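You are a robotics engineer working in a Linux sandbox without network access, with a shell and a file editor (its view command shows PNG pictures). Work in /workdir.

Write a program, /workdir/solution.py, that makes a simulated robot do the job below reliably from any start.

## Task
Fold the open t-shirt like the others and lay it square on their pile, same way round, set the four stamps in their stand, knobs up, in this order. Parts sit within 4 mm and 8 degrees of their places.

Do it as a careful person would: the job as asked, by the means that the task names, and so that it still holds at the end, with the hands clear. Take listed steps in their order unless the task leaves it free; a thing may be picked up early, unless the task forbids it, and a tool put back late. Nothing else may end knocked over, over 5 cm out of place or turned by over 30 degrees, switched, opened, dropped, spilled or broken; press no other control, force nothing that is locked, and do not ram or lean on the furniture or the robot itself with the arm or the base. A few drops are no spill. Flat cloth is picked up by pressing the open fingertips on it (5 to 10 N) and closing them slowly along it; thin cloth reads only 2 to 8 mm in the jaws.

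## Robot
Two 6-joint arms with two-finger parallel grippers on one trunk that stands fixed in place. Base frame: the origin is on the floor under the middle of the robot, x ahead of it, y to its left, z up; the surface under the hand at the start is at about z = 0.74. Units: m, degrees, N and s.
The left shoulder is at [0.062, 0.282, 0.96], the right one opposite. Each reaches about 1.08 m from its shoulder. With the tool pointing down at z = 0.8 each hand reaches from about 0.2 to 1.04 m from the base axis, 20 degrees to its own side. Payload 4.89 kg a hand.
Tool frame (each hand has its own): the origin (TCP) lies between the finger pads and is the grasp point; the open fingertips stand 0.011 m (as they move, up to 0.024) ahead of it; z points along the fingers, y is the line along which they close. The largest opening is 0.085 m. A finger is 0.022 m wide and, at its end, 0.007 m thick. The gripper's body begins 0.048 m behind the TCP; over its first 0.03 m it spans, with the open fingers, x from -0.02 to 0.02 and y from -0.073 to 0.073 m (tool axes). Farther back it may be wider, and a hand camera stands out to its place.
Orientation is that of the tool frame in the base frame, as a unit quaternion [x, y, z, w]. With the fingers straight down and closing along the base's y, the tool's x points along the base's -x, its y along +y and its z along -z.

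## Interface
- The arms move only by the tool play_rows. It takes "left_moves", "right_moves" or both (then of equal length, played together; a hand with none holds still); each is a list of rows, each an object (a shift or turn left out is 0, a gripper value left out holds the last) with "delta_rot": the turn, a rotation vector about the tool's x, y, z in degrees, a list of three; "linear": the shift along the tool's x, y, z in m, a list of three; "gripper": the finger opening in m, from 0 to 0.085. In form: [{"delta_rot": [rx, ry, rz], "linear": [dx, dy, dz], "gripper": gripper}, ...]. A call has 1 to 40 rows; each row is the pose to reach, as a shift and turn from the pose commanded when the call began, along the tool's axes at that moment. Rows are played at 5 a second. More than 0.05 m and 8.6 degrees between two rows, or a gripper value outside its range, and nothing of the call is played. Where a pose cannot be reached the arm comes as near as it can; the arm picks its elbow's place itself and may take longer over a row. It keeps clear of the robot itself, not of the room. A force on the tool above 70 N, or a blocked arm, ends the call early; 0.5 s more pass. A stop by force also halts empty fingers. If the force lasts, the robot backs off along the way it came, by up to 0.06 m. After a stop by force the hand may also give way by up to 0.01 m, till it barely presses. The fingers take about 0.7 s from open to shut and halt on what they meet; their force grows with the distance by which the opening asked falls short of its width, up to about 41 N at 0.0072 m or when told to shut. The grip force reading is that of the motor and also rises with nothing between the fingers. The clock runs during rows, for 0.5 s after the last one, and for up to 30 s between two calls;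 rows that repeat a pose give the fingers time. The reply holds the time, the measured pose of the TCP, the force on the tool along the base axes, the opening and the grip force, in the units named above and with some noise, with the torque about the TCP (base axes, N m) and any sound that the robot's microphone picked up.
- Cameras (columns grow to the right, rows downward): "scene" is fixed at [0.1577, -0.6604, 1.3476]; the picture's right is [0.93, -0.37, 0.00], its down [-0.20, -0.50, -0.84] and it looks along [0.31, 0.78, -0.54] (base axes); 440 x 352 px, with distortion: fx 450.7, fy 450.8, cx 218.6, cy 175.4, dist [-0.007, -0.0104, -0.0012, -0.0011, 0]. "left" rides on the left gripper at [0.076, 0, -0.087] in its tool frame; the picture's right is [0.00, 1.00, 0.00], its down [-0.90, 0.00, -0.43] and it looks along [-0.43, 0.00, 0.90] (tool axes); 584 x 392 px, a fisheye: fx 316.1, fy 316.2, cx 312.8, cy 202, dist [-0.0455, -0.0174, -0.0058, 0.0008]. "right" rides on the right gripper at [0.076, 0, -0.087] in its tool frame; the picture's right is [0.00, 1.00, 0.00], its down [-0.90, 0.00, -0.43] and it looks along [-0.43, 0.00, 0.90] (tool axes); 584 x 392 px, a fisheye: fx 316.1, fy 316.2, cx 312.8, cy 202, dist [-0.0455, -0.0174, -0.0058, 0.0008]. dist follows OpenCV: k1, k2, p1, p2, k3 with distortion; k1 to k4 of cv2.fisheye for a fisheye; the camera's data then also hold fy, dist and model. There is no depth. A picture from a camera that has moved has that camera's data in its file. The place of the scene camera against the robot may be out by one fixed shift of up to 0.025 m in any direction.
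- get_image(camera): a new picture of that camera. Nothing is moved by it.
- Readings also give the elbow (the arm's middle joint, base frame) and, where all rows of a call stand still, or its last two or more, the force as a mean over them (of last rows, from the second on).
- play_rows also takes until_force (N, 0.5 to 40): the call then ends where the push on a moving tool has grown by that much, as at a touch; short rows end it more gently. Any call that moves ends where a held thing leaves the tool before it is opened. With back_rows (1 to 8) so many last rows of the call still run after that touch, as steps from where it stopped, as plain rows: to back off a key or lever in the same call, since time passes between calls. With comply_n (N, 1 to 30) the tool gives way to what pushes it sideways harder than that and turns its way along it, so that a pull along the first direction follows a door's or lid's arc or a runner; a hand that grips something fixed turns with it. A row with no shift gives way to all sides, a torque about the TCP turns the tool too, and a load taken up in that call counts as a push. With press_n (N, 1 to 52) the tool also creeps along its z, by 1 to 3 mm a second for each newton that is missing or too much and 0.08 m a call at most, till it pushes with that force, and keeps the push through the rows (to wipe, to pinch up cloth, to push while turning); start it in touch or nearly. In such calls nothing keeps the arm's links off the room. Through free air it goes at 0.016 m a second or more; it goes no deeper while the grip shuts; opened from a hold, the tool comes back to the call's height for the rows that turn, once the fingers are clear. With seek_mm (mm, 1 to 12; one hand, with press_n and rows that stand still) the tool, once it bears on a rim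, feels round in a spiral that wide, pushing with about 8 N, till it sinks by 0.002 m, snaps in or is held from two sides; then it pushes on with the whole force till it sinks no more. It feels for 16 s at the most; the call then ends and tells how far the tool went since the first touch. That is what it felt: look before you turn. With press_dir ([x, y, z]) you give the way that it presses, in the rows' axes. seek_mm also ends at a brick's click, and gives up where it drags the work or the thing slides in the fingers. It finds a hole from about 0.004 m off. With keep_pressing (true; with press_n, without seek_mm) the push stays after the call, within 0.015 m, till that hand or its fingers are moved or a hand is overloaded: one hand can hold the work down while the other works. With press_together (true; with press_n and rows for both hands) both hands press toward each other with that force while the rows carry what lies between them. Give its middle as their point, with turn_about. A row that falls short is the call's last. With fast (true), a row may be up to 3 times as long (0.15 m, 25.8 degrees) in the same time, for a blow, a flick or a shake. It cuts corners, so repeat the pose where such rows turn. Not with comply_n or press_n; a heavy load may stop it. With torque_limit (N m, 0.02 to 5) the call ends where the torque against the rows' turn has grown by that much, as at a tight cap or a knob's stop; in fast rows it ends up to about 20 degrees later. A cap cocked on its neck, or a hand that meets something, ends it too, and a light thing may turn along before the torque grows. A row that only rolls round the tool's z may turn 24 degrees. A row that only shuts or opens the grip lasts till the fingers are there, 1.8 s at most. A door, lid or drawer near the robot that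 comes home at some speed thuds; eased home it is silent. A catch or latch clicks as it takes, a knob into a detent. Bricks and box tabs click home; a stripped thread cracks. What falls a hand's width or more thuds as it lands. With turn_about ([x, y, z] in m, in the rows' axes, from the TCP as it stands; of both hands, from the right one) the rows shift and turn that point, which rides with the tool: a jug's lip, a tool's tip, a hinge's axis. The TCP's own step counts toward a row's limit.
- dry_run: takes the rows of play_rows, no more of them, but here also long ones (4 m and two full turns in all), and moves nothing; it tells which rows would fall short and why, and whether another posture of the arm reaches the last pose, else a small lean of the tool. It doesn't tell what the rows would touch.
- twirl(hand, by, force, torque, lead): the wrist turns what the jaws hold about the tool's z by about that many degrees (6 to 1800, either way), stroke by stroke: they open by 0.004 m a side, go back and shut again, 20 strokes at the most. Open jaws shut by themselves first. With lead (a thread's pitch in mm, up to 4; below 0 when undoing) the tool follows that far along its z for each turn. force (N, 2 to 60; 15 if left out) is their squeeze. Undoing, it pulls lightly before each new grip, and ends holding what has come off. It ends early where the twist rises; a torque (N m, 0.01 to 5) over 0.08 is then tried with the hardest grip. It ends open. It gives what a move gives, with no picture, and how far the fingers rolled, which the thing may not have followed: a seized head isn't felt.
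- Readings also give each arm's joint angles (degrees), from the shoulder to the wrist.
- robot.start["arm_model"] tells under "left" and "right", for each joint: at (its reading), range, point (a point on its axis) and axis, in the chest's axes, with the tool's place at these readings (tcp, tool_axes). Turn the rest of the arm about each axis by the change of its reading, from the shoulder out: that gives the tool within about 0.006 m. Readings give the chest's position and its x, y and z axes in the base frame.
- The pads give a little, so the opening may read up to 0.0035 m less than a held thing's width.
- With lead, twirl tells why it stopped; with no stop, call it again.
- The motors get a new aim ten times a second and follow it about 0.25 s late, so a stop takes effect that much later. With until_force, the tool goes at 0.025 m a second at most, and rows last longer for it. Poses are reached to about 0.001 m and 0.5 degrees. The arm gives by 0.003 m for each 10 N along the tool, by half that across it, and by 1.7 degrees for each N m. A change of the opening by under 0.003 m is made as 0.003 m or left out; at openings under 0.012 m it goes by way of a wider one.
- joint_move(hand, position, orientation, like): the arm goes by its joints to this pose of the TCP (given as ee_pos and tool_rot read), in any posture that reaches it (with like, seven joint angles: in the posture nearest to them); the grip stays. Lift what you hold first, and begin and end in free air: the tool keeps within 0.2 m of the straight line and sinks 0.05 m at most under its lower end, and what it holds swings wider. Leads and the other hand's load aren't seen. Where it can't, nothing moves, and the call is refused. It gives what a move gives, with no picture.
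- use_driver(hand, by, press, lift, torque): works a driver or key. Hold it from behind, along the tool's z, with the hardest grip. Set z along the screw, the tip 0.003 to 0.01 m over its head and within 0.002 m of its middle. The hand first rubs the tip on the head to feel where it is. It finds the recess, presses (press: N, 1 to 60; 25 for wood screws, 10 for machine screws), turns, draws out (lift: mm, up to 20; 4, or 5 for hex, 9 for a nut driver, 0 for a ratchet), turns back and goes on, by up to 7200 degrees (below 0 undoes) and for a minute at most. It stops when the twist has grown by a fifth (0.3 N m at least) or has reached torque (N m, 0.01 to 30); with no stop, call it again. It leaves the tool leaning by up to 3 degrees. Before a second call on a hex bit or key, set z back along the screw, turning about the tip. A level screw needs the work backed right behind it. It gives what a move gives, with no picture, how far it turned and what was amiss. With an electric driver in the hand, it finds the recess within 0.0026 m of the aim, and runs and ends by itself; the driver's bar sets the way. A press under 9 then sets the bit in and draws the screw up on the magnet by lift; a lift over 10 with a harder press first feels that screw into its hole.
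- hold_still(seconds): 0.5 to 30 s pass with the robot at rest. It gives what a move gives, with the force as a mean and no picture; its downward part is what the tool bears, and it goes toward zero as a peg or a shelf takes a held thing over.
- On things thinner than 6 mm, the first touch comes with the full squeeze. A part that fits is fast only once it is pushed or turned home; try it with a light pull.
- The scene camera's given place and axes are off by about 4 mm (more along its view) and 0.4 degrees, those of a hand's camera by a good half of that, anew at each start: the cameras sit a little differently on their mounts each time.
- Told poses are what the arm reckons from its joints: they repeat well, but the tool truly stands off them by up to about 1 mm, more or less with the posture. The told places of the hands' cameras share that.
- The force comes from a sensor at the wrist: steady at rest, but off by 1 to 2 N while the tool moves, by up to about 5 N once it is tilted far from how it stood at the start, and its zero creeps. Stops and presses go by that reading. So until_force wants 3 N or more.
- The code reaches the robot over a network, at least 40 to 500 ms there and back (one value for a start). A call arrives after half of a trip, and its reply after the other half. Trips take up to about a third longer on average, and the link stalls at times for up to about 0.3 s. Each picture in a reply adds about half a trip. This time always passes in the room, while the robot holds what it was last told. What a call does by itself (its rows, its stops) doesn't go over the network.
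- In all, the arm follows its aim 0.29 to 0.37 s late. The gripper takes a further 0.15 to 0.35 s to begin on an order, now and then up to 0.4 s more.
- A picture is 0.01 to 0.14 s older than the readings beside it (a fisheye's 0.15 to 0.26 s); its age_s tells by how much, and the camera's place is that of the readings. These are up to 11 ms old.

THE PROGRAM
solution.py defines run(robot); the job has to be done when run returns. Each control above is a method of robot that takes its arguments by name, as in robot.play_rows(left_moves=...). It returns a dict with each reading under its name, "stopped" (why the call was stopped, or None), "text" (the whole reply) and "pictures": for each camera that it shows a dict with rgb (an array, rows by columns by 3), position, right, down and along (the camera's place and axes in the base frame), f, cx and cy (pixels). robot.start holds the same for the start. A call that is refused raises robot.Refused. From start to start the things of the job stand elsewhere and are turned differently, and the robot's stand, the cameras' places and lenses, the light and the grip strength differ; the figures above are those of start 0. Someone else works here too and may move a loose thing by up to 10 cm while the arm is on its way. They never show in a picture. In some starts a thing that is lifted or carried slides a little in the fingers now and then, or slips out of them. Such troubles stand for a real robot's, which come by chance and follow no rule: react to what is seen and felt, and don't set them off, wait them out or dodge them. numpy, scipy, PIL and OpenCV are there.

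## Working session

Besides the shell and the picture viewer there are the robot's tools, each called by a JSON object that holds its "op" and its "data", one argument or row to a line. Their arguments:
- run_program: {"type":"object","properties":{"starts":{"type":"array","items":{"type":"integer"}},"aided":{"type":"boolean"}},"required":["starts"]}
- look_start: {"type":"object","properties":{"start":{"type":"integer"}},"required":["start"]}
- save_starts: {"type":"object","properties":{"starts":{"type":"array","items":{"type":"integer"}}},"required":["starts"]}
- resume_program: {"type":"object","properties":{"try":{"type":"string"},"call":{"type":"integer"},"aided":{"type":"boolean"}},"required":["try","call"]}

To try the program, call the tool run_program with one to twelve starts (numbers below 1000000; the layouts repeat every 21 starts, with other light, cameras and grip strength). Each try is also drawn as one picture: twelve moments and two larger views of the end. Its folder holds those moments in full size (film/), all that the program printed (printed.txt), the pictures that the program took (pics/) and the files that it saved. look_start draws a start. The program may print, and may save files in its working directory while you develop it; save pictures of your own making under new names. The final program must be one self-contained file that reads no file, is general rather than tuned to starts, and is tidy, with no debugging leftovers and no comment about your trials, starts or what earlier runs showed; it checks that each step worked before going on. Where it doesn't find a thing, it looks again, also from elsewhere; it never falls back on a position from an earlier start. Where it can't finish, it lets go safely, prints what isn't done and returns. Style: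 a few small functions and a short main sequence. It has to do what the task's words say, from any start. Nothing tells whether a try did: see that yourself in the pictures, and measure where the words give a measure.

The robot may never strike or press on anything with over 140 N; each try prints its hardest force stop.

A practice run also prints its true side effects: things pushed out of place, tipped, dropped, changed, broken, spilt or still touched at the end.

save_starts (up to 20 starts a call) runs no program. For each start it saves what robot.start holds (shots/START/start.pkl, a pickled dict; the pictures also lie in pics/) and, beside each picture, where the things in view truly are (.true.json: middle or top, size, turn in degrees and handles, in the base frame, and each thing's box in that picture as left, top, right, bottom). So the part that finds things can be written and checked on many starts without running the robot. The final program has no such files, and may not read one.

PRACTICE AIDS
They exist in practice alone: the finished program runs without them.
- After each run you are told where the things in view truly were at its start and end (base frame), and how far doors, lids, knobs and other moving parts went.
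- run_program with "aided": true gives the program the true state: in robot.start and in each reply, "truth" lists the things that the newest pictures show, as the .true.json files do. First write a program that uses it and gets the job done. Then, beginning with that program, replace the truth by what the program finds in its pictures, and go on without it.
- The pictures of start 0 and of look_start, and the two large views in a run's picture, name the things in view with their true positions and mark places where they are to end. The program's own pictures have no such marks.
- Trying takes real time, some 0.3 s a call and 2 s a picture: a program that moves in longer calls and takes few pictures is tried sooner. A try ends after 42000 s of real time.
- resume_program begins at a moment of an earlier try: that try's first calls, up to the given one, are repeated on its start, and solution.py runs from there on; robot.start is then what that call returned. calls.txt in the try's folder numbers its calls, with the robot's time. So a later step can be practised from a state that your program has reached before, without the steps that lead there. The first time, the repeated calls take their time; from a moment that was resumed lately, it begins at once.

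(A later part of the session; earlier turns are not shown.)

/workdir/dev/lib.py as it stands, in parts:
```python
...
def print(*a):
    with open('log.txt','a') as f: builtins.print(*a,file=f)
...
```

View /workdir/out/m1.png

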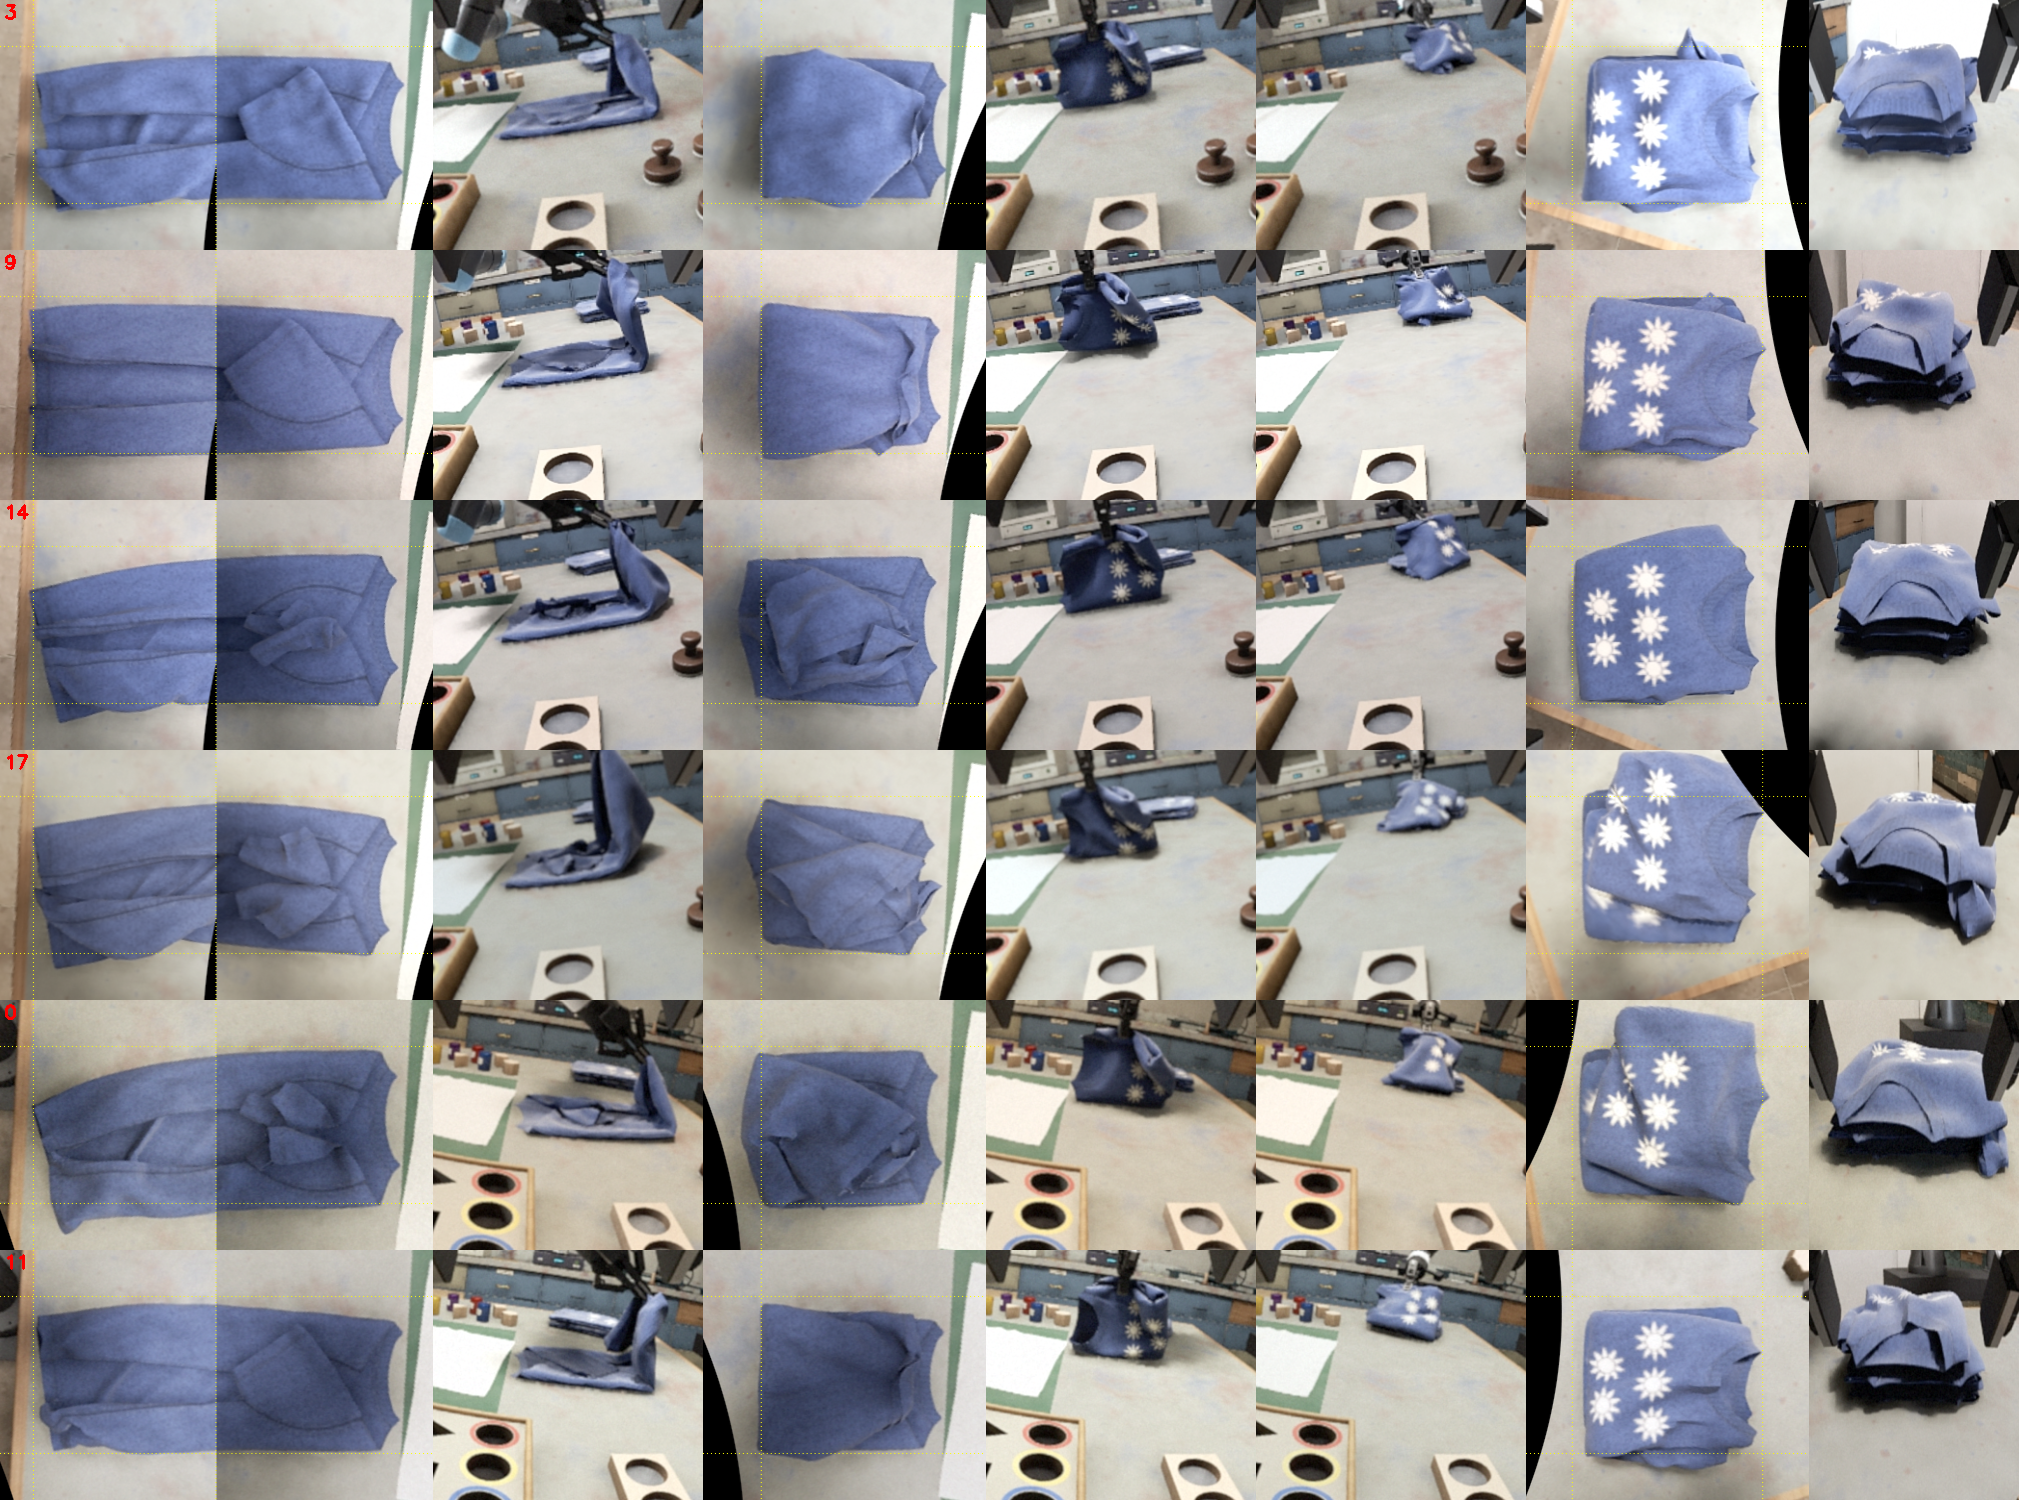

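View /workdir/out/m2.png

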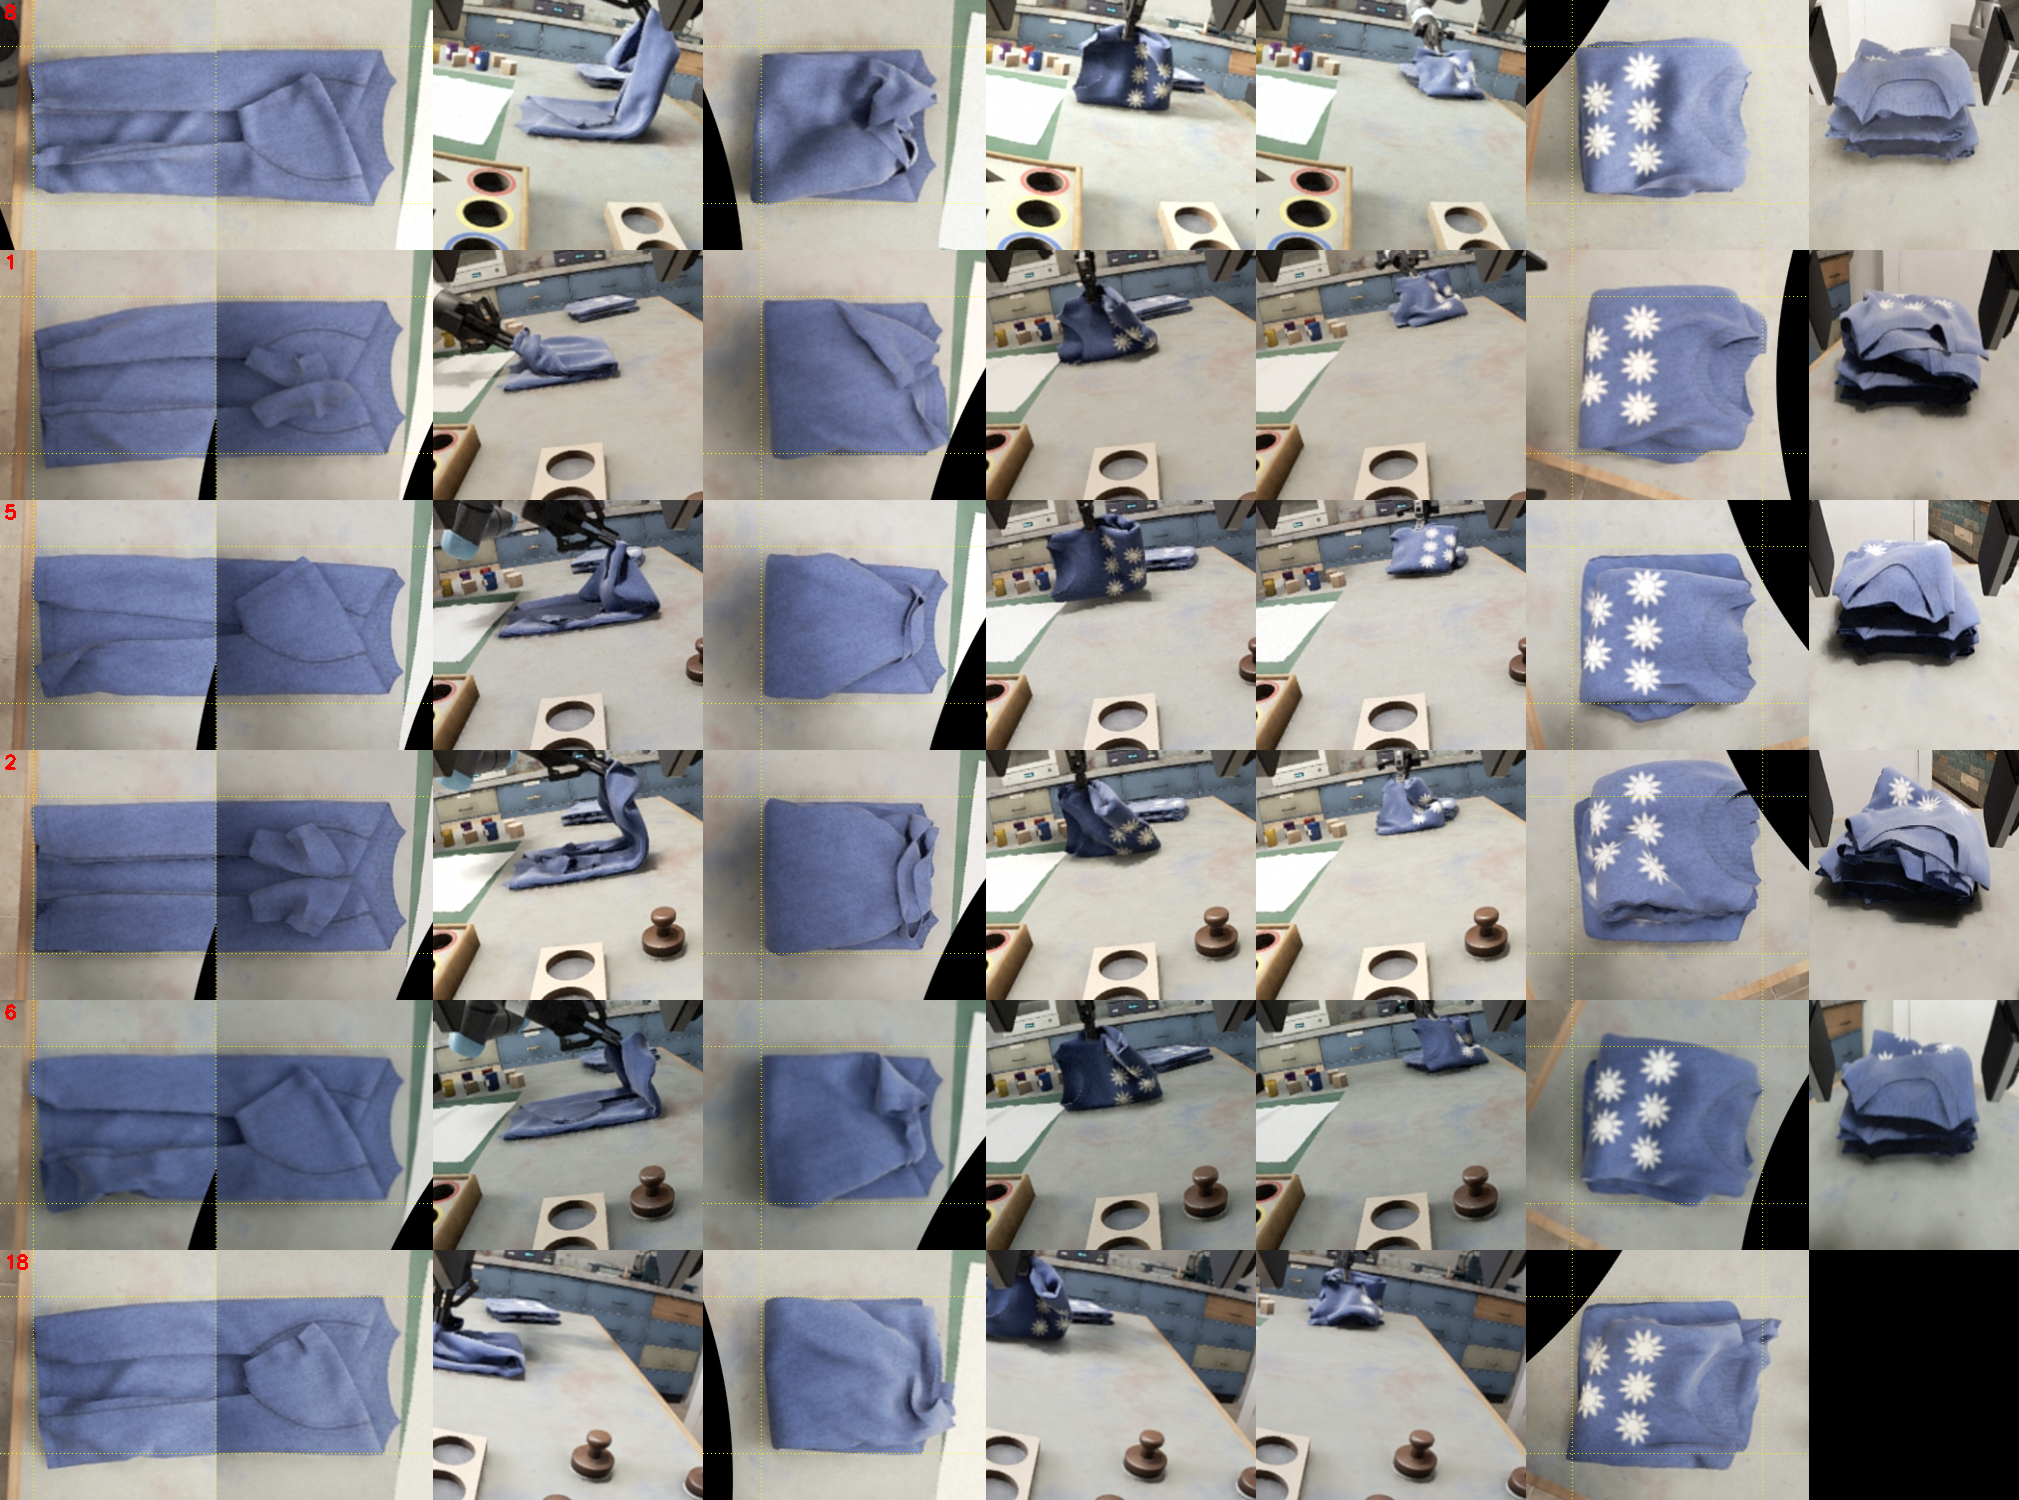

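```bash
cd /workdir; cat dev/corners.py; python3 dev/corners.py 020_start3 020_start9 020_start11 020_start5 020_start6 020_start1; for s in 3 9 11 5 6 1; do echo == $s; grep -E "^(cuff|corner|hem out|pinch|over|fold grip|  reach)" runs/020_start$s/log.txt | cut -c1-150; done
```

```text
# corners.py run... : the views before each hem corner pinch (pinch marked) and after
import sys,glob,cv2,numpy as np,pickle,re
src=open('/workdir/dev/stages.py').read(); exec(src[:src.index('import re')])
cols=[]
for run in sys.argv[1:]:
    d='/workdir/runs/'+run; lg=open(d+'/log.txt').read()
    m=re.search(r'^SHIRT \[\s*(\S+)\s+(\S+)\s*\] (\S+)',lg,re.M) or re.search(r'sighting the open t-shirt \[.*?\] \S+ \[\s*(\S+)\s+(\S+)\s*\] (\S+)',lg)
    o=np.array([float(m[1]),float(m[2].strip(']'))]); head=float(m[3]); a=np.radians(head); U=np.array([np.cos(a),np.sin(a)])
    ev=[l for l in lg.split('\n') if l.startswith(('cuff','hem out','corner'))]; n=sum(not l.startswith('corner') for l in ev)
    fs=sorted(glob.glob(f'{d}/snap*_look.pkl'))[-n:]; k=-1; r=[]; res=.0016
    for i,l in enumerate(ev):
        if l.startswith('corner'):
            c=np.array(l[l.index('[')+1:l.index(']')].split(),float); cam,tr=L(fs[k])
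            im=(255*(view(cam,o-.09*U,head,.17,.21,.748,res)/255.)**.7).astype(np.uint8)
            px=lambda c:(int((c[0]+.26)/res),int((.21-c[1])/res)); cv2.circle(im,px(c),3,(255,0,0),-1)
            for t in tr or []:
                if t['name']=='blue t-shirt':
                    for q in t['own_corners'][:2]: q=np.array(q[:2])-o; cv2.circle(im,px((q@U,q@[-U[1],U[0]])),3,(0,255,0),1)
            r.append(im)
        else: k+=1
    r.append((255*(view(L(sorted(glob.glob(f'{d}/snap*_strip.pkl'))[1])[0],o-.09*U,head,.17,.12,.748,res)/255.)**.7).astype(np.uint8))
    im=np.vstack(r); cv2.putText(im,run.replace('start',''),(4,14),0,.45,(255,0,0),1); cols.append(im)
H=max(c.shape[0] for c in cols); cols=[cv2.copyMakeBorder(c,0,H-c.shape[0],0,0,0) for c in cols]
cv2.imwrite('/workdir/out/m.png',np.hstack(cols)[...,::-1])
== 3
cuff [0.112 0.254]
pinch t 45.3 p [0.6708, 0.0204, 0.7671] F [0.1, 0.2, 6.4] gap 0.0036 gf 34.7 None
over t 48.7 p [0.6379, 0.2817, 0.7852] F [-1.7, -1.3, -2.8] gap 0.0032 gf 35.1 None
cuff [0.14  0.094]
hem out 0.134
corner [-0.17   0.112]
pinch t 68.5 p [0.9312, 0.1443, 0.769] F [0.5, 0.2, 7.1] gap 0.002 gf 34.5 None
over t 72.0 p [0.9532, 0.244, 0.7808] F [-2.4, -1.4, -3.3] gap 0.002 gf 34.9 None
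hem out 0.088
cuff [ 0.12  -0.244]
pinch t 90.1 p [0.6397, 0.4572, 0.7672] F [0.3, -2.0, 7.4] gap 0.0036 gf 23.2 None
over t 93.5 p [0.6417, 0.2053, 0.785] F [2.2, 0.9, 2.9] gap 0.0036 gf 23.0 None
cuff [ 0.17  -0.088]
hem out 0.164
corner [-0.146 -0.144]
pinch t 112.7 p [0.893, 0.4033, 0.767] F [-1.4, 0.1, 7.8] gap 0.0004 gf 34.8 None
hem out 0.166
corner [-0.144 -0.144]
pinch t 126.2 p [0.8907, 0.4032, 0.7671] F [1.0, -1.6, 7.0] gap 0.0016 gf 21.4 None
hem out 0.166
corner [-0.142 -0.146]
pinch t 140.7 p [0.8892, 0.404, 0.7669] F [0.0, -2.3, 7.6] gap 0.002 gf 34.5 None
  reach [0.9514 0.2949] 3 [-2.8785 54.9246] [11.976  52.8402]
over t 144.8 p [0.9463, 0.2772, 0.7829] F [2.4, 0.8, 2.7] gap 0.002 gf 34.9 None
pinch t 169.3 p [0.9414, 0.2745, 0.7674] F [1.0, -0.2, 6.6] gap 0.0036 gf 34.7 None
over t 177.8 p [0.5501, 0.2443, 0.796] F [3.1, -0.2, 0.0] gap 0.0032 gf 35.4 None
fold grip t 193.8 p [0.6321, 0.1859, 0.767] F [1.8, 0.8, 12.9] gap 0.0092 gf 34.8 None
== 9
cuff [0.116 0.256]
pinch t 38.9 p [0.6714, 0.0207, 0.7672] F [0.4, 0.7, 6.0] gap 0.0036 gf 29.4 None
over t 42.2 p [0.6611, 0.2863, 0.7853] F [-0.3, -0.4, -1.4] gap 0.0032 gf 29.7 None
cuff [0.002 0.088]
hem out 0.15
corner [-0.174  0.128]
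  reach [0.9385 0.1338] 318 [-11.1472  10.037 ] [ 3.7157 -3.3457]
pinch t 60.4 p [0.9386, 0.1363, 0.7679] F [-0.4, -1.4, 6.5] gap 0.0032 gf 23.9 None
over t 63.8 p [0.9594, 0.2397, 0.7908] F [0.4, -0.1, -1.4] gap 0.0027 gf 23.5 None
hem out 0.088
cuff [ 0.124 -0.246]
pinch t 81.0 p [0.639, 0.4626, 0.7671] F [-0.8, -2.4, 7.0] gap 0.004 gf 21.6 None
over t 84.3 p [0.665, 0.2093, 0.786] F [-1.1, 0.3, -0.9] gap 0.0036 gf 20.6 None
cuff [ 0.002 -0.092]
hem out 0.156
corner [-0.178 -0.136]
  reach [0.9286 0.3976] 408 [-10.037  -11.1472] [-6.6913 -7.4314]
pinch t 102.6 p [0.9305, 0.4029, 0.7679] F [0.0, -1.0, 7.9] gap 0.0036 gf 26.8 None
  reach [0.9556 0.3029] 48 [-2.3551 44.9383] [ 7.5605 43.642 ]
over t 106.2 p [0.9517, 0.2867, 0.7922] F [-0.7, 0.2, -0.8] gap 0.0036 gf 26.8 None
hem out 0.096
pinch t 132.9 p [0.9538, 0.2702, 0.7674] F [1.4, 0.2, 7.8] gap 0.004 gf 21.5 None
over t 139.5 p [0.5557, 0.2492, 0.7968] F [1.4, -0.6, -2.7] gap 0.0036 gf 19.7 None
fold grip t 154.2 p [0.6263, 0.1934, 0.7669] F [-0.7, -2.0, 8.3] gap 0.008 gf 29.3 None
== 11
cuff [0.112 0.256]
pinch t 41.5 p [0.5816, -0.0218, 0.7673] F [0.2, -1.3, 6.7] gap 0.0041 gf 21.2 None
over t 45.2 p [0.6127, -0.2857, 0.7854] F [0.5, 2.4, 1.2] gap 0.0037 gf 20.7 None
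cuff [0.194 0.088]
hem out 0.13
corner [-0.166  0.11 ]
pinch t 64.7 p [0.3242, -0.1485, 0.7693] F [0.6, -1.6, 6.9] gap 0.0031 gf 20.7 None
  reach [ 0.2954 -0.2285] 28 [-2.8785 54.9246] [-10.6366  48.615 ]
over t 69.0 p [0.2983, -0.2459, 0.7858] F [0.7, 2.1, 1.6] gap 0.0027 gf 21.3 None
hem out 0.08600000000000001
cuff [ 0.122 -0.24 ]
pinch t 89.5 p [0.6144, -0.4574, 0.7671] F [0.4, 1.3, 6.9] gap 0.0041 gf 20.9 None
over t 93.1 p [0.6078, -0.2079, 0.7856] F [-0.1, -0.9, 0.0] gap 0.0037 gf 20.4 None
cuff [ 0.162 -0.086]
hem out 0.154
corner [-0.154 -0.134]
pinch t 113.9 p [0.3493, -0.3974, 0.7666] F [-0.2, 1.5, 6.7] gap 0.0014 gf 20.7 None
hem out 0.156
corner [-0.156 -0.136]
pinch t 129.7 p [0.348, -0.3995, 0.7667] F [1.3, 1.1, 6.9] gap 0.0024 gf 8.3 None
over t 134.4 p [0.2985, -0.2804, 0.7852] F [-0.3, -0.1, -0.2] gap 0.002 gf 8.8 None
hem out 0.092
pinch t 164.3 p [0.3113, -0.2695, 0.767] F [0.3, -0.6, 3.0] gap 0.0041 gf 20.9 None
over t 172.5 p [0.6918, -0.2475, 0.7959] F [1.6, 2.2, 1.3] gap 0.0037 gf 21.1 None
fold grip t 188.0 p [0.6163, -0.1994, 0.7663] F [-0.8, 2.1, 10.0] gap 0.0085 gf 13.7 None
== 5
cuff [0.116 0.256]
pinch t 44.1 p [0.6686, -0.0324, 0.7667] F [-1.3, 2.2, 6.8] gap 0.0036 gf 34.3 None
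over t 47.8 p [0.6379, 0.2459, 0.7858] F [2.1, -0.2, 0.0] gap 0.0032 gf 33.9 None
cuff [0.122 0.084]
hem out 0.13
corner [-0.168  0.11 ]
  reach [0.9285 0.0974] 318 [-11.1472  10.037 ] [ 3.7157 -3.3457]
pinch t 71.2 p [0.9294, 0.1, 0.7681] F [-0.9, -0.8, 6.5] gap 0.0036 gf 33.2 None
over t 75.0 p [0.9558, 0.1855, 0.7915] F [2.2, 0.0, -0.1] gap 0.0036 gf 33.2 None
hem out 0.08600000000000001
cuff [ 0.124 -0.246]
pinch t 96.2 p [0.6362, 0.4091, 0.7666] F [0.4, -0.8, 7.1] gap 0.0036 gf 33.8 None
over t 99.9 p [0.6449, 0.1384, 0.7848] F [-3.4, 2.5, -0.1] gap 0.0032 gf 33.9 None
cuff [ 0.17 -0.08]
hem out 0.156
corner [-0.146 -0.136]
pinch t 121.9 p [0.8964, 0.3483, 0.7681] F [1.2, -0.9, 6.1] gap 0.0025 gf 34.1 None
  reach [0.9526 0.2489] 48 [-2.3551 44.9383] [12.3767 42.1147]
over t 126.8 p [0.9473, 0.2335, 0.7922] F [-2.1, 1.8, 0.1] gap 0.0025 gf 33.9 None
hem out 0.08600000000000001
pinch t 159.5 p [0.9429, 0.2089, 0.7668] F [1.8, 1.2, 6.9] gap 0.0036 gf 33.3 None
over t 168.8 p [0.5517, 0.1894, 0.7955] F [2.2, 0.5, -0.6] gap 0.0032 gf 33.9 None
fold grip t 185.6 p [0.6307, 0.1243, 0.7679] F [-3.4, 2.2, 10.0] gap 0.0076 gf 33.3 None
  reach [0.7763 0.6484] 346 [-14.0067 -58.3422] [-11.6723 -48.6185]
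  reach [0.7822 0.6727] 346 [-14.0067 -58.3422] [-10.505  -43.7566]
== 6
cuff [0.112 0.254]
pinch t 47.5 p [0.671, -0.1298, 0.7664] F [-1.2, 1.2, 6.5] gap 0.0037 gf 30.8 None
over t 50.8 p [0.6399, 0.1331, 0.7856] F [0.4, -3.3, -0.6] gap 0.0031 gf 30.9 None
cuff [0.134 0.092]
cuff [ 0.124 -0.246]
pinch t 70.1 p [0.6372, 0.3109, 0.7664] F [0.3, -1.2, 7.2] gap 0.0037 gf 30.8 None
over t 73.4 p [0.644, 0.0556, 0.7861] F [-3.0, -0.2, 1.5] gap 0.0031 gf 30.5 None
cuff [ 0.194 -0.09 ]
hem out 0.13
corner [-0.168  0.11 ]
  reach [ 0.9285 -0.0011] 318 [-11.1472  10.037 ] [ 11.1472 -10.037 ]
pinch t 92.6 p [0.927, 0.0038, 0.77] F [-0.8, -1.4, 7.1] gap 0.0031 gf 30.5 None
over t 96.0 p [0.9566, 0.0886, 0.7929] F [0.3, -2.5, -0.2] gap 0.0028 gf 30.4 None
hem out 0.08600000000000001
hem out 0.16
corner [-0.158 -0.14 ]
pinch t 113.9 p [0.9052, 0.2491, 0.7659] F [-0.3, -1.7, 7.3] gap 0.0012 gf 11.9 None
hem out 0.162
corner [-0.158 -0.142]
pinch t 129.3 p [0.9056, 0.2515, 0.7662] F [-0.3, -2.4, 7.2] gap 0.0019 gf 14.4 None
  reach [0.9529 0.1454] 3 [-2.8785 54.9246] [17.6773 21.5836]
over t 133.7 p [0.9461, 0.1385, 0.7868] F [-1.3, 0.0, 1.8] gap 0.0015 gf 14.4 None
hem out 0.10400000000000001
  reach [0.9462 0.1197] 273 [0. 0.] [ 0.5234 -9.9863]
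pinch t 160.7 p [0.9445, 0.124, 0.7672] F [0.4, -0.9, 7.9] gap 0.0037 gf 30.7 None
over t 169.0 p [0.5545, 0.0919, 0.7971] F [-1.3, -1.8, 1.6] gap 0.0031 gf 31.1 None
fold grip t 183.3 p [0.6298, 0.0275, 0.7688] F [-2.4, -2.0, 13.0] gap 0.0084 gf 24.6 None
== 1
cuff [0.114 0.256]
pinch t 38.3 p [0.678, -0.0404, 0.7683] F [-1.0, -0.3, 6.7] gap 0.0032 gf 26.4 None
over t 41.7 p [0.6395, 0.2151, 0.8115] F [0.7, -0.1, -0.1] gap 0.0032 gf 26.2 None
cuff [0.18  0.092]
hem out 0.146
corner [-0.164  0.126]
  reach [0.9244 0.0853] 3 [-0.  0.] [4.9931 0.2617]
pinch t 59.9 p [0.9241, 0.0825, 0.7671] F [0.3, 2.4, 7.8] gap 0.0043 gf 36.1 None
over t 63.3 p [0.9546, 0.1966, 0.7811] F [0.3, -0.5, -1.0] gap 0.0041 gf 33.5 None
hem out 0.09
cuff [ 0.116 -0.25 ]
pinch t 81.1 p [0.6469, 0.4318, 0.7685] F [0.5, -2.1, 7.2] gap 0.0032 gf 16.1 None
over t 84.8 p [0.6425, 0.1788, 0.8122] F [1.4, 0.4, 1.0] gap 0.0032 gf 15.4 None
cuff [ 0.002 -0.098]
hem out 0.178
corner [-0.154 -0.158]
pinch t 103.0 p [0.9011, 0.3704, 0.7662] F [-0.3, -1.7, 7.1] gap 0.0019 gf 27.5 None
  reach [0.9519 0.2479] 3 [-2.8785 54.9246] [13.2891 24.6206]
over t 106.6 p [0.9463, 0.2394, 0.7865] F [-0.1, 1.3, -0.1] gap 0.0016 gf 26.7 None
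hem out 0.11
pinch t 132.8 p [0.9427, 0.2363, 0.7679] F [1.5, 0.5, 6.8] gap 0.0051 gf 23.9 None
over t 136.1 p [0.5501, 0.2009, 0.8095] F [1.4, 0.9, 0.2] gap 0.0041 gf 36.8 None
fold grip t 151.1 p [0.6288, 0.1312, 0.7681] F [-0.3, -0.6, 12.7] gap 0.0089 gf 36.9 None
```

View /workdir/out/m.png

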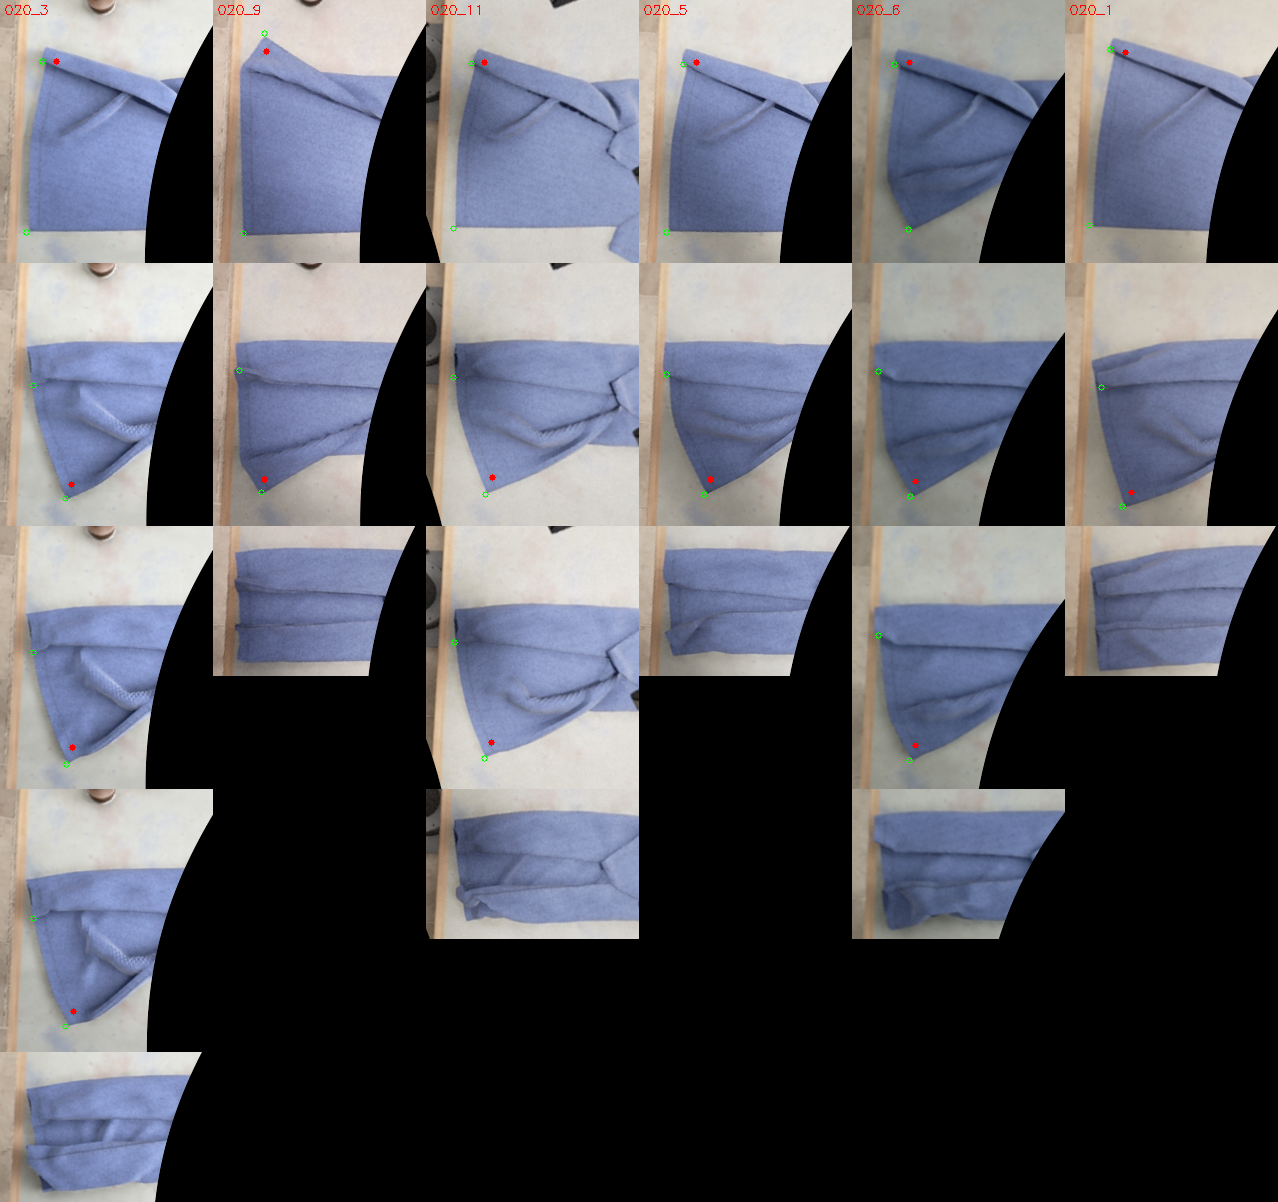

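```bash
cd /workdir; for s in 3 9 14 11 5 6 1 8; do echo == $s; grep -E "^(END|laid|pile )" runs/020_start$s/log.txt | cut -c1-900; done; ls runs/020_start9 runs/020_start9/film; python3 - <<'E'
import pickle,glob
c,t=pickle.load(open(sorted(glob.glob('/workdir/runs/020_start9/snap*_end.pkl'))[-1],'rb'))
for x in t:
    if 'shirt' in x['name']: print(x)
E
```

```text
== 3
pile [0.7896 0.685 ] 18.0 0.04565928189457601 0.7823 [{'centre': [0.791, 0.684, 0.771], 'yaw': 107.0, 'tilt': 0}, {'centre': [0.793, 0.676, 0.75], 'yaw': 104.0, 'tilt': 0}]
laid t 208.2 p [0.7502, 0.7639, 0.8151] F [-1.4, -2.3, -3.3] gap 0.0079 gf 31.8 None
END [{'centre': [0.795, 0.696, 0.798], 'corners': [[0.864, 0.797, 0.805], [0.674, 0.739, 0.807], [0.72, 0.592, 0.787], [0.892, 0.636, 0.791]], 'top_z': 0.828, 'own_corners': [[0.8, 0.569, 0.813], [0.759, 0.692, 0.794], [0.794, 0.623, 0.814], [0.754, 0.761, 0.797]], 'neck': [0.694, 0.668, 0.785]}] [{'centre': [0.791, 0.684, 0.771], 'yaw': 107.0, 'tilt': 0}, {'centre': [0.793, 0.676, 0.75], 'yaw': 104.0, 'tilt': 0}]
== 9
pile [0.7756 0.6575] 8.0 0.045921052631578946 0.7826 [{'centre': [0.776, 0.655, 0.771], 'yaw': 98.0, 'tilt': 0}, {'centre': [0.776, 0.647, 0.75], 'yaw': 95.0, 'tilt': 0}]
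laid t 165.5 p [0.7352, 0.7402, 0.8151] F [-0.5, -1.2, -1.8] gap 0.0067 gf 26.5 None
END [{'centre': [0.781, 0.667, 0.799], 'corners': [[0.861, 0.759, 0.805], [0.68, 0.738, 0.795], [0.678, 0.591, 0.787], [0.865, 0.583, 0.807]], 'top_z': 0.832, 'own_corners': [[0.718, 0.572, 0.799], [0.688, 0.672, 0.791], [0.776, 0.595, 0.811], [0.777, 0.741, 0.793]], 'neck': [0.675, 0.671, 0.786]}] [{'centre': [0.774, 0.667, 0.771], 'yaw': 97.0, 'tilt': 0}, {'centre': [0.776, 0.647, 0.75], 'yaw': 95.0, 'tilt': 0}]
== 14
pile [0.7611 0.682 ] 26.5 0.044637660485021394 0.7817999999999999 [{'centre': [0.759, 0.678, 0.771], 'yaw': 112.0, 'tilt': 0}, {'centre': [0.761, 0.675, 0.75], 'yaw': 110.0, 'tilt': 0}]
laid t 212.3 p [0.7204, 0.7601, 0.8115] F [2.2, -3.2, 1.3] gap 0.0067 gf 28.3 None
END [{'centre': [0.77, 0.672, 0.798], 'corners': [[0.822, 0.798, 0.8], [0.64, 0.715, 0.789], [0.745, 0.532, 0.778], [0.889, 0.646, 0.801]], 'top_z': 0.825, 'own_corners': [[0.707, 0.553, 0.787], [0.705, 0.69, 0.782], [0.74, 0.695, 0.797], [0.727, 0.601, 0.789]], 'neck': [0.669, 0.634, 0.783]}] [{'centre': [0.759, 0.678, 0.771], 'yaw': 112.0, 'tilt': 0}, {'centre': [0.762, 0.675, 0.75], 'yaw': 110.0, 'tilt': 0}]
== 11
pile [ 0.5204 -0.6435] 162.0 0.04477852348993289 0.7816 [{'centre': [0.524, -0.636, 0.771], 'yaw': -109.0, 'tilt': 0}, {'centre': [0.522, -0.631, 0.75], 'yaw': -111.0, 'tilt': 0}]
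laid t 202.1 p [0.5094, -0.7241, 0.8125] F [-0.2, 1.9, 0.5] gap 0.0075 gf 12.3 None
END [{'centre': [0.509, -0.642, 0.799], 'corners': [[0.592, -0.742, 0.804], [0.639, -0.613, 0.789], [0.461, -0.533, 0.796], [0.401, -0.693, 0.801]], 'top_z': 0.828, 'own_corners': [[0.548, -0.605, 0.807], [0.575, -0.692, 0.792], [0.545, -0.578, 0.806], [0.501, -0.71, 0.794]], 'neck': [0.611, -0.684, 0.783]}] [{'centre': [0.524, -0.636, 0.771], 'yaw': -109.0, 'tilt': 0}, {'centre': [0.522, -0.631, 0.75], 'yaw': -111.0, 'tilt': 0}]
== 5
pile [0.7781 0.5915] 166.5 -0.04261508452535761 0.7825 [{'centre': [0.773, 0.59, 0.771], 'yaw': 75.0, 'tilt': 0}, {'centre': [0.775, 0.587, 0.75], 'yaw': 72.0, 'tilt': 0}]
laid t 202.8 p [0.7856, 0.6887, 0.8165] F [2.1, -0.2, 0.1] gap 0.0068 gf 30.2 None
END [{'centre': [0.791, 0.607, 0.8], 'corners': [[0.714, 0.701, 0.799], [0.664, 0.568, 0.79], [0.837, 0.511, 0.789], [0.895, 0.655, 0.792]], 'top_z': 0.826, 'own_corners': [[0.777, 0.564, 0.804], [0.771, 0.595, 0.81], [0.758, 0.549, 0.808], [0.798, 0.685, 0.804]], 'neck': [0.684, 0.63, 0.796]}] [{'centre': [0.773, 0.59, 0.771], 'yaw': 75.0, 'tilt': 0}, {'centre': [0.775, 0.587, 0.75], 'yaw': 72.0, 'tilt': 0}]
== 6
pile [0.8051 0.4975] 24.5 0.04332852564102564 0.7817999999999999 [{'centre': [0.801, 0.499, 0.771], 'yaw': 117.0, 'tilt': 0}, {'centre': [0.805, 0.501, 0.75], 'yaw': 115.0, 'tilt': 0}]
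laid t 195.7 p [0.7497, 0.5692, 0.8121] F [0.0, -3.8, 0.5] gap 0.0068 gf 20.1 None
END [{'centre': [0.811, 0.493, 0.799], 'corners': [[0.863, 0.596, 0.819], [0.695, 0.537, 0.812], [0.737, 0.386, 0.788], [0.922, 0.437, 0.788]], 'top_z': 0.834, 'own_corners': [[0.78, 0.441, 0.808], [0.721, 0.516, 0.783], [0.809, 0.417, 0.814], [0.771, 0.553, 0.797]], 'neck': [0.712, 0.462, 0.785]}] [{'centre': [0.801, 0.499, 0.771], 'yaw': 117.0, 'tilt': 0}, {'centre': [0.805, 0.501, 0.75], 'yaw': 115.0, 'tilt': 0}]
== 1
pile [0.7451 0.638 ] 18.0 0.04613399503722084 0.7817 [{'centre': [0.746, 0.638, 0.771], 'yaw': 108.0, 'tilt': 0}, {'centre': [0.748, 0.631, 0.75], 'yaw': 105.0, 'tilt': 0}]
laid t 162.3 p [0.7034, 0.7175, 0.8137] F [0.6, -0.5, 0.4] gap 0.0076 gf 32.0 None
END [{'centre': [0.755, 0.633, 0.795], 'corners': [[0.822, 0.751, 0.796], [0.651, 0.693, 0.817], [0.66, 0.525, 0.775], [0.867, 0.57, 0.786]], 'top_z': 0.827, 'own_corners': [[0.646, 0.563, 0.789], [0.653, 0.673, 0.787], [0.717, 0.64, 0.792], [0.717, 0.576, 0.791]], 'neck': [0.659, 0.617, 0.795]}] [{'centre': [0.746, 0.638, 0.771], 'yaw': 108.0, 'tilt': 0}]
== 8
pile [ 0.4344 -0.614 ] 11.5 -0.046726553672316394 0.7801 [{'centre': [0.437, -0.609, 0.771], 'yaw': -80.0, 'tilt': 0}, {'centre': [0.437, -0.6, 0.75], 'yaw': -83.0, 'tilt': 0}]
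laid t 176.3 p [0.4668, -0.6972, 0.8121] F [-2.7, 2.3, 2.3] gap 0.0076 gf 24.8 None
END [{'centre': [0.432, -0.619, 0.797], 'corners': [[0.367, -0.719, 0.806], [0.544, -0.68, 0.804], [0.509, -0.514, 0.793], [0.322, -0.554, 0.797]], 'top_z': 0.824, 'own_corners': [[0.453, -0.537, 0.803], [0.54, -0.621, 0.785], [0.448, -0.558, 0.812], [0.472, -0.675, 0.801]], 'neck': [0.532, -0.599, 0.786]}] [{'centre': [0.441, -0.626, 0.771], 'yaw': -80.0, 'tilt': 0}, {'centre': [0.437, -0.6, 0.75], 'yaw': -83.0, 'tilt': 0}]
runs/020_start9:
calls.txt
film
film.png
log.txt
pics
printed.txt
snap01_look.pkl
snap02_look.pkl
snap03_look.pkl
snap04_look.pkl
snap05_look.pkl
snap06_look.pkl
snap07_look.pkl
snap08_look.pkl
snap09_look.pkl
snap10_look.pkl
snap11_look.pkl
snap12_strip.pkl
snap13_strip.pkl
snap14_wapex.pkl
snap15_packet.pkl
snap16_wroll.pkl
snap17_wup.pkl
snap18_end.pkl
snap19_side.pkl
solution.py

runs/020_start9/film:
00_0s.png
01_14s.png
02_31s.png
03_44s.png
04_57s.png
05_70s.png
06_90s.png
07_103s.png
08_117s.png
09_133s.png
10_158s.png
11_175s.png
{'name': 'blue t-shirt', 'centre': [0.781, 0.667, 0.799], 'corners': [[0.861, 0.759, 0.805], [0.68, 0.738, 0.795], [0.678, 0.591, 0.787], [0.865, 0.583, 0.807]], 'top_z': 0.832, 'own_corners': [[0.718, 0.572, 0.799], [0.688, 0.672, 0.791], [0.776, 0.595, 0.811], [0.777, 0.741, 0.793]], 'lies_open': 0.24, 'neck': [0.675, 0.671, 0.786]}
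{'name': 'folded blue t-shirt', 'centre': [0.774, 0.667, 0.771], 'size': [0.189, 0.229, 0.021], 'yaw': 97.0, 'tilt': 0, 'foot_top_z': [0.761, 0.782]}
{'name': 'folded blue t-shirt', 'centre': [0.776, 0.647, 0.75], 'size': [0.189, 0.229, 0.021], 'yaw': 95.0, 'tilt': 0, 'foot_top_z': [0.738, 0.762]}
```

```bash
cd /workdir; python3 - <<'E'
import pickle,glob,cv2,numpy as np
r=[]
for s in (9,11,3,14):
    d=f'/workdir/runs/020_start{s}'
    a=pickle.load(open(sorted(glob.glob(d+'/snap*_side.pkl'))[-1],'rb'))[0]['rgb'][::-1,::-1][60:290,160:400]
    f=cv2.imread(d+'/film.png')[...,::-1]
    if s==9: print(f.shape)
    r.append(cv2.resize(a,None,fx=2,fy=2,interpolation=cv2.INTER_CUBIC))
cv2.imwrite('out/m.png',np.hstack(r)[...,::-1])
E
for s in 3 9 11 5 14; do grep -E "^extent" runs/020_start$s/log.txt | sed -E 's/.corners.*top_z/top_z/' | cut -c1-330; done
```

```text
(1000, 1280, 3)
extent -0.212 0.224 -0.006 [(-0.19, -0.102, 0.066), (-0.09, -0.094, 0.076), (-0.0, -0.088, 0.082), (0.09, -0.086, 0.08), (0.18, -0.088, 0.076)] [{'centre': [0.743, 0.254, 0.748], top_z': 0.767, 'own_corners': [[0.962, 0.309, 0.763], [0.96, 0.261, 0.752], [0.637, 0.32, 0.754], [0.638, 0.182, 0.762]], 'neck': [0.544, 0.242, 0.742]
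extent 0.0 0.22 -0.004 [(0.03, -0.086, 0.082), (0.06, -0.09, 0.09), (0.1, -0.098, 0.08), (0.14, -0.086, 0.078), (0.18, -0.086, 0.076)] [{'centre': [0.661, 0.249, 0.754], top_z': 0.785, 'own_corners': [[0.686, 0.289, 0.754], [0.623, 0.25, 0.753], [0.635, 0.321, 0.752], [0.633, 0.18, 0.753]], 'neck': [0.544, 0.242, 0.742]}]
extent -0.22 0.222 -0.006 [(-0.2, -0.096, 0.082), (-0.1, -0.096, 0.084), (-0.01, -0.094, 0.082), (0.09, -0.09, 0.078), (0.18, -0.084, 0.07)] [{'centre': [0.752, 0.256, 0.747], top_z': 0.767, 'own_corners': [[0.976, 0.3, 0.758], [0.976, 0.232, 0.767], [0.659, 0.322, 0.757], [0.662, 0.186, 0.764]], 'neck': [0.548, 0.238, 0.742]}]
extent -0.004 0.214 -0.007 [(0.02, -0.1, 0.084), (0.06, -0.096, 0.078), (0.1, -0.086, 0.076), (0.14, -0.092, 0.074), (0.17, -0.082, 0.07)] [{'centre': [0.669, 0.253, 0.754], top_z': 0.79, 'own_corners': [[0.593, 0.309, 0.751], [0.57, 0.241, 0.744], [0.664, 0.323, 0.755], [0.666, 0.181, 0.753]], 'neck': [0.554, 0.237, 0.742]}]
extent -0.21 0.216 -0.005 [(-0.18, -0.086, 0.072), (-0.09, -0.092, 0.084), (-0.0, -0.088, 0.082), (0.09, -0.088, 0.074), (0.18, -0.088, 0.066)] [{'centre': [0.503, -0.258, 0.748], top_z': 0.788, 'own_corners': [[0.301, -0.322, 0.769], [0.282, -0.247, 0.75], [0.597, -0.326, 0.758], [0.6, -0.194, 0.763]], 'neck': [0.704, -0.241, 0
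extent -0.002 0.216 -0.007 [(0.02, -0.094, 0.084), (0.06, -0.1, 0.076), (0.1, -0.086, 0.074), (0.14, -0.088, 0.076), (0.18, -0.088, 0.072)] [{'centre': [0.584, -0.254, 0.755], top_z': 0.791, 'own_corners': [[0.608, -0.305, 0.754], [0.669, -0.235, 0.75], [0.596, -0.328, 0.754], [0.602, -0.19, 0.751]], 'neck': [0.703, -0.24, 0.742
extent -0.212 0.224 -0.002 [(-0.19, -0.084, 0.082), (-0.09, -0.082, 0.082), (-0.0, -0.082, 0.08), (0.09, -0.08, 0.076), (0.18, -0.082, 0.07)] [{'centre': [0.747, 0.202, 0.748], top_z': 0.781, 'own_corners': [[0.94, 0.282, 0.763], [0.973, 0.179, 0.748], [0.644, 0.258, 0.76], [0.645, 0.122, 0.766]], 'neck': [0.546, 0.19, 0.742]}]
extent 0.004 0.222 -0.002 [(0.03, -0.086, 0.084), (0.07, -0.086, 0.084), (0.11, -0.08, 0.078), (0.14, -0.08, 0.072), (0.18, -0.08, 0.068)] [{'centre': [0.662, 0.196, 0.756], top_z': 0.79, 'own_corners': [[0.667, 0.233, 0.753], [0.64, 0.221, 0.753], [0.643, 0.259, 0.759], [0.64, 0.121, 0.761]], 'neck': [0.545, 0.191, 0.742]}]
extent -0.22 0.216 -0.009 [(-0.2, -0.1, 0.048), (-0.1, -0.102, 0.068), (-0.01, -0.094, 0.078), (0.08, -0.092, 0.082), (0.18, -0.094, 0.084)] [{'centre': [0.744, 0.26, 0.749], top_z': 0.79, 'own_corners': [[0.956, 0.309, 0.755], [0.966, 0.268, 0.77], [0.646, 0.219, 0.759], [0.618, 0.26, 0.786]], 'neck': [0.55, 0.238, 0.742]}]
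extent -0.028 0.21 -0.005 [(-0.0, -0.086, 0.078), (0.04, -0.088, 0.078), (0.08, -0.092, 0.08), (0.13, -0.094, 0.08), (0.17, -0.096, 0.082)] [{'centre': [0.673, 0.253, 0.756], top_z': 0.802, 'own_corners': [[0.572, 0.265, 0.77], [0.597, 0.247, 0.787], [0.646, 0.219, 0.755], [0.607, 0.256, 0.765]], 'neck': [0.554, 0.239, 0.742]}]
```

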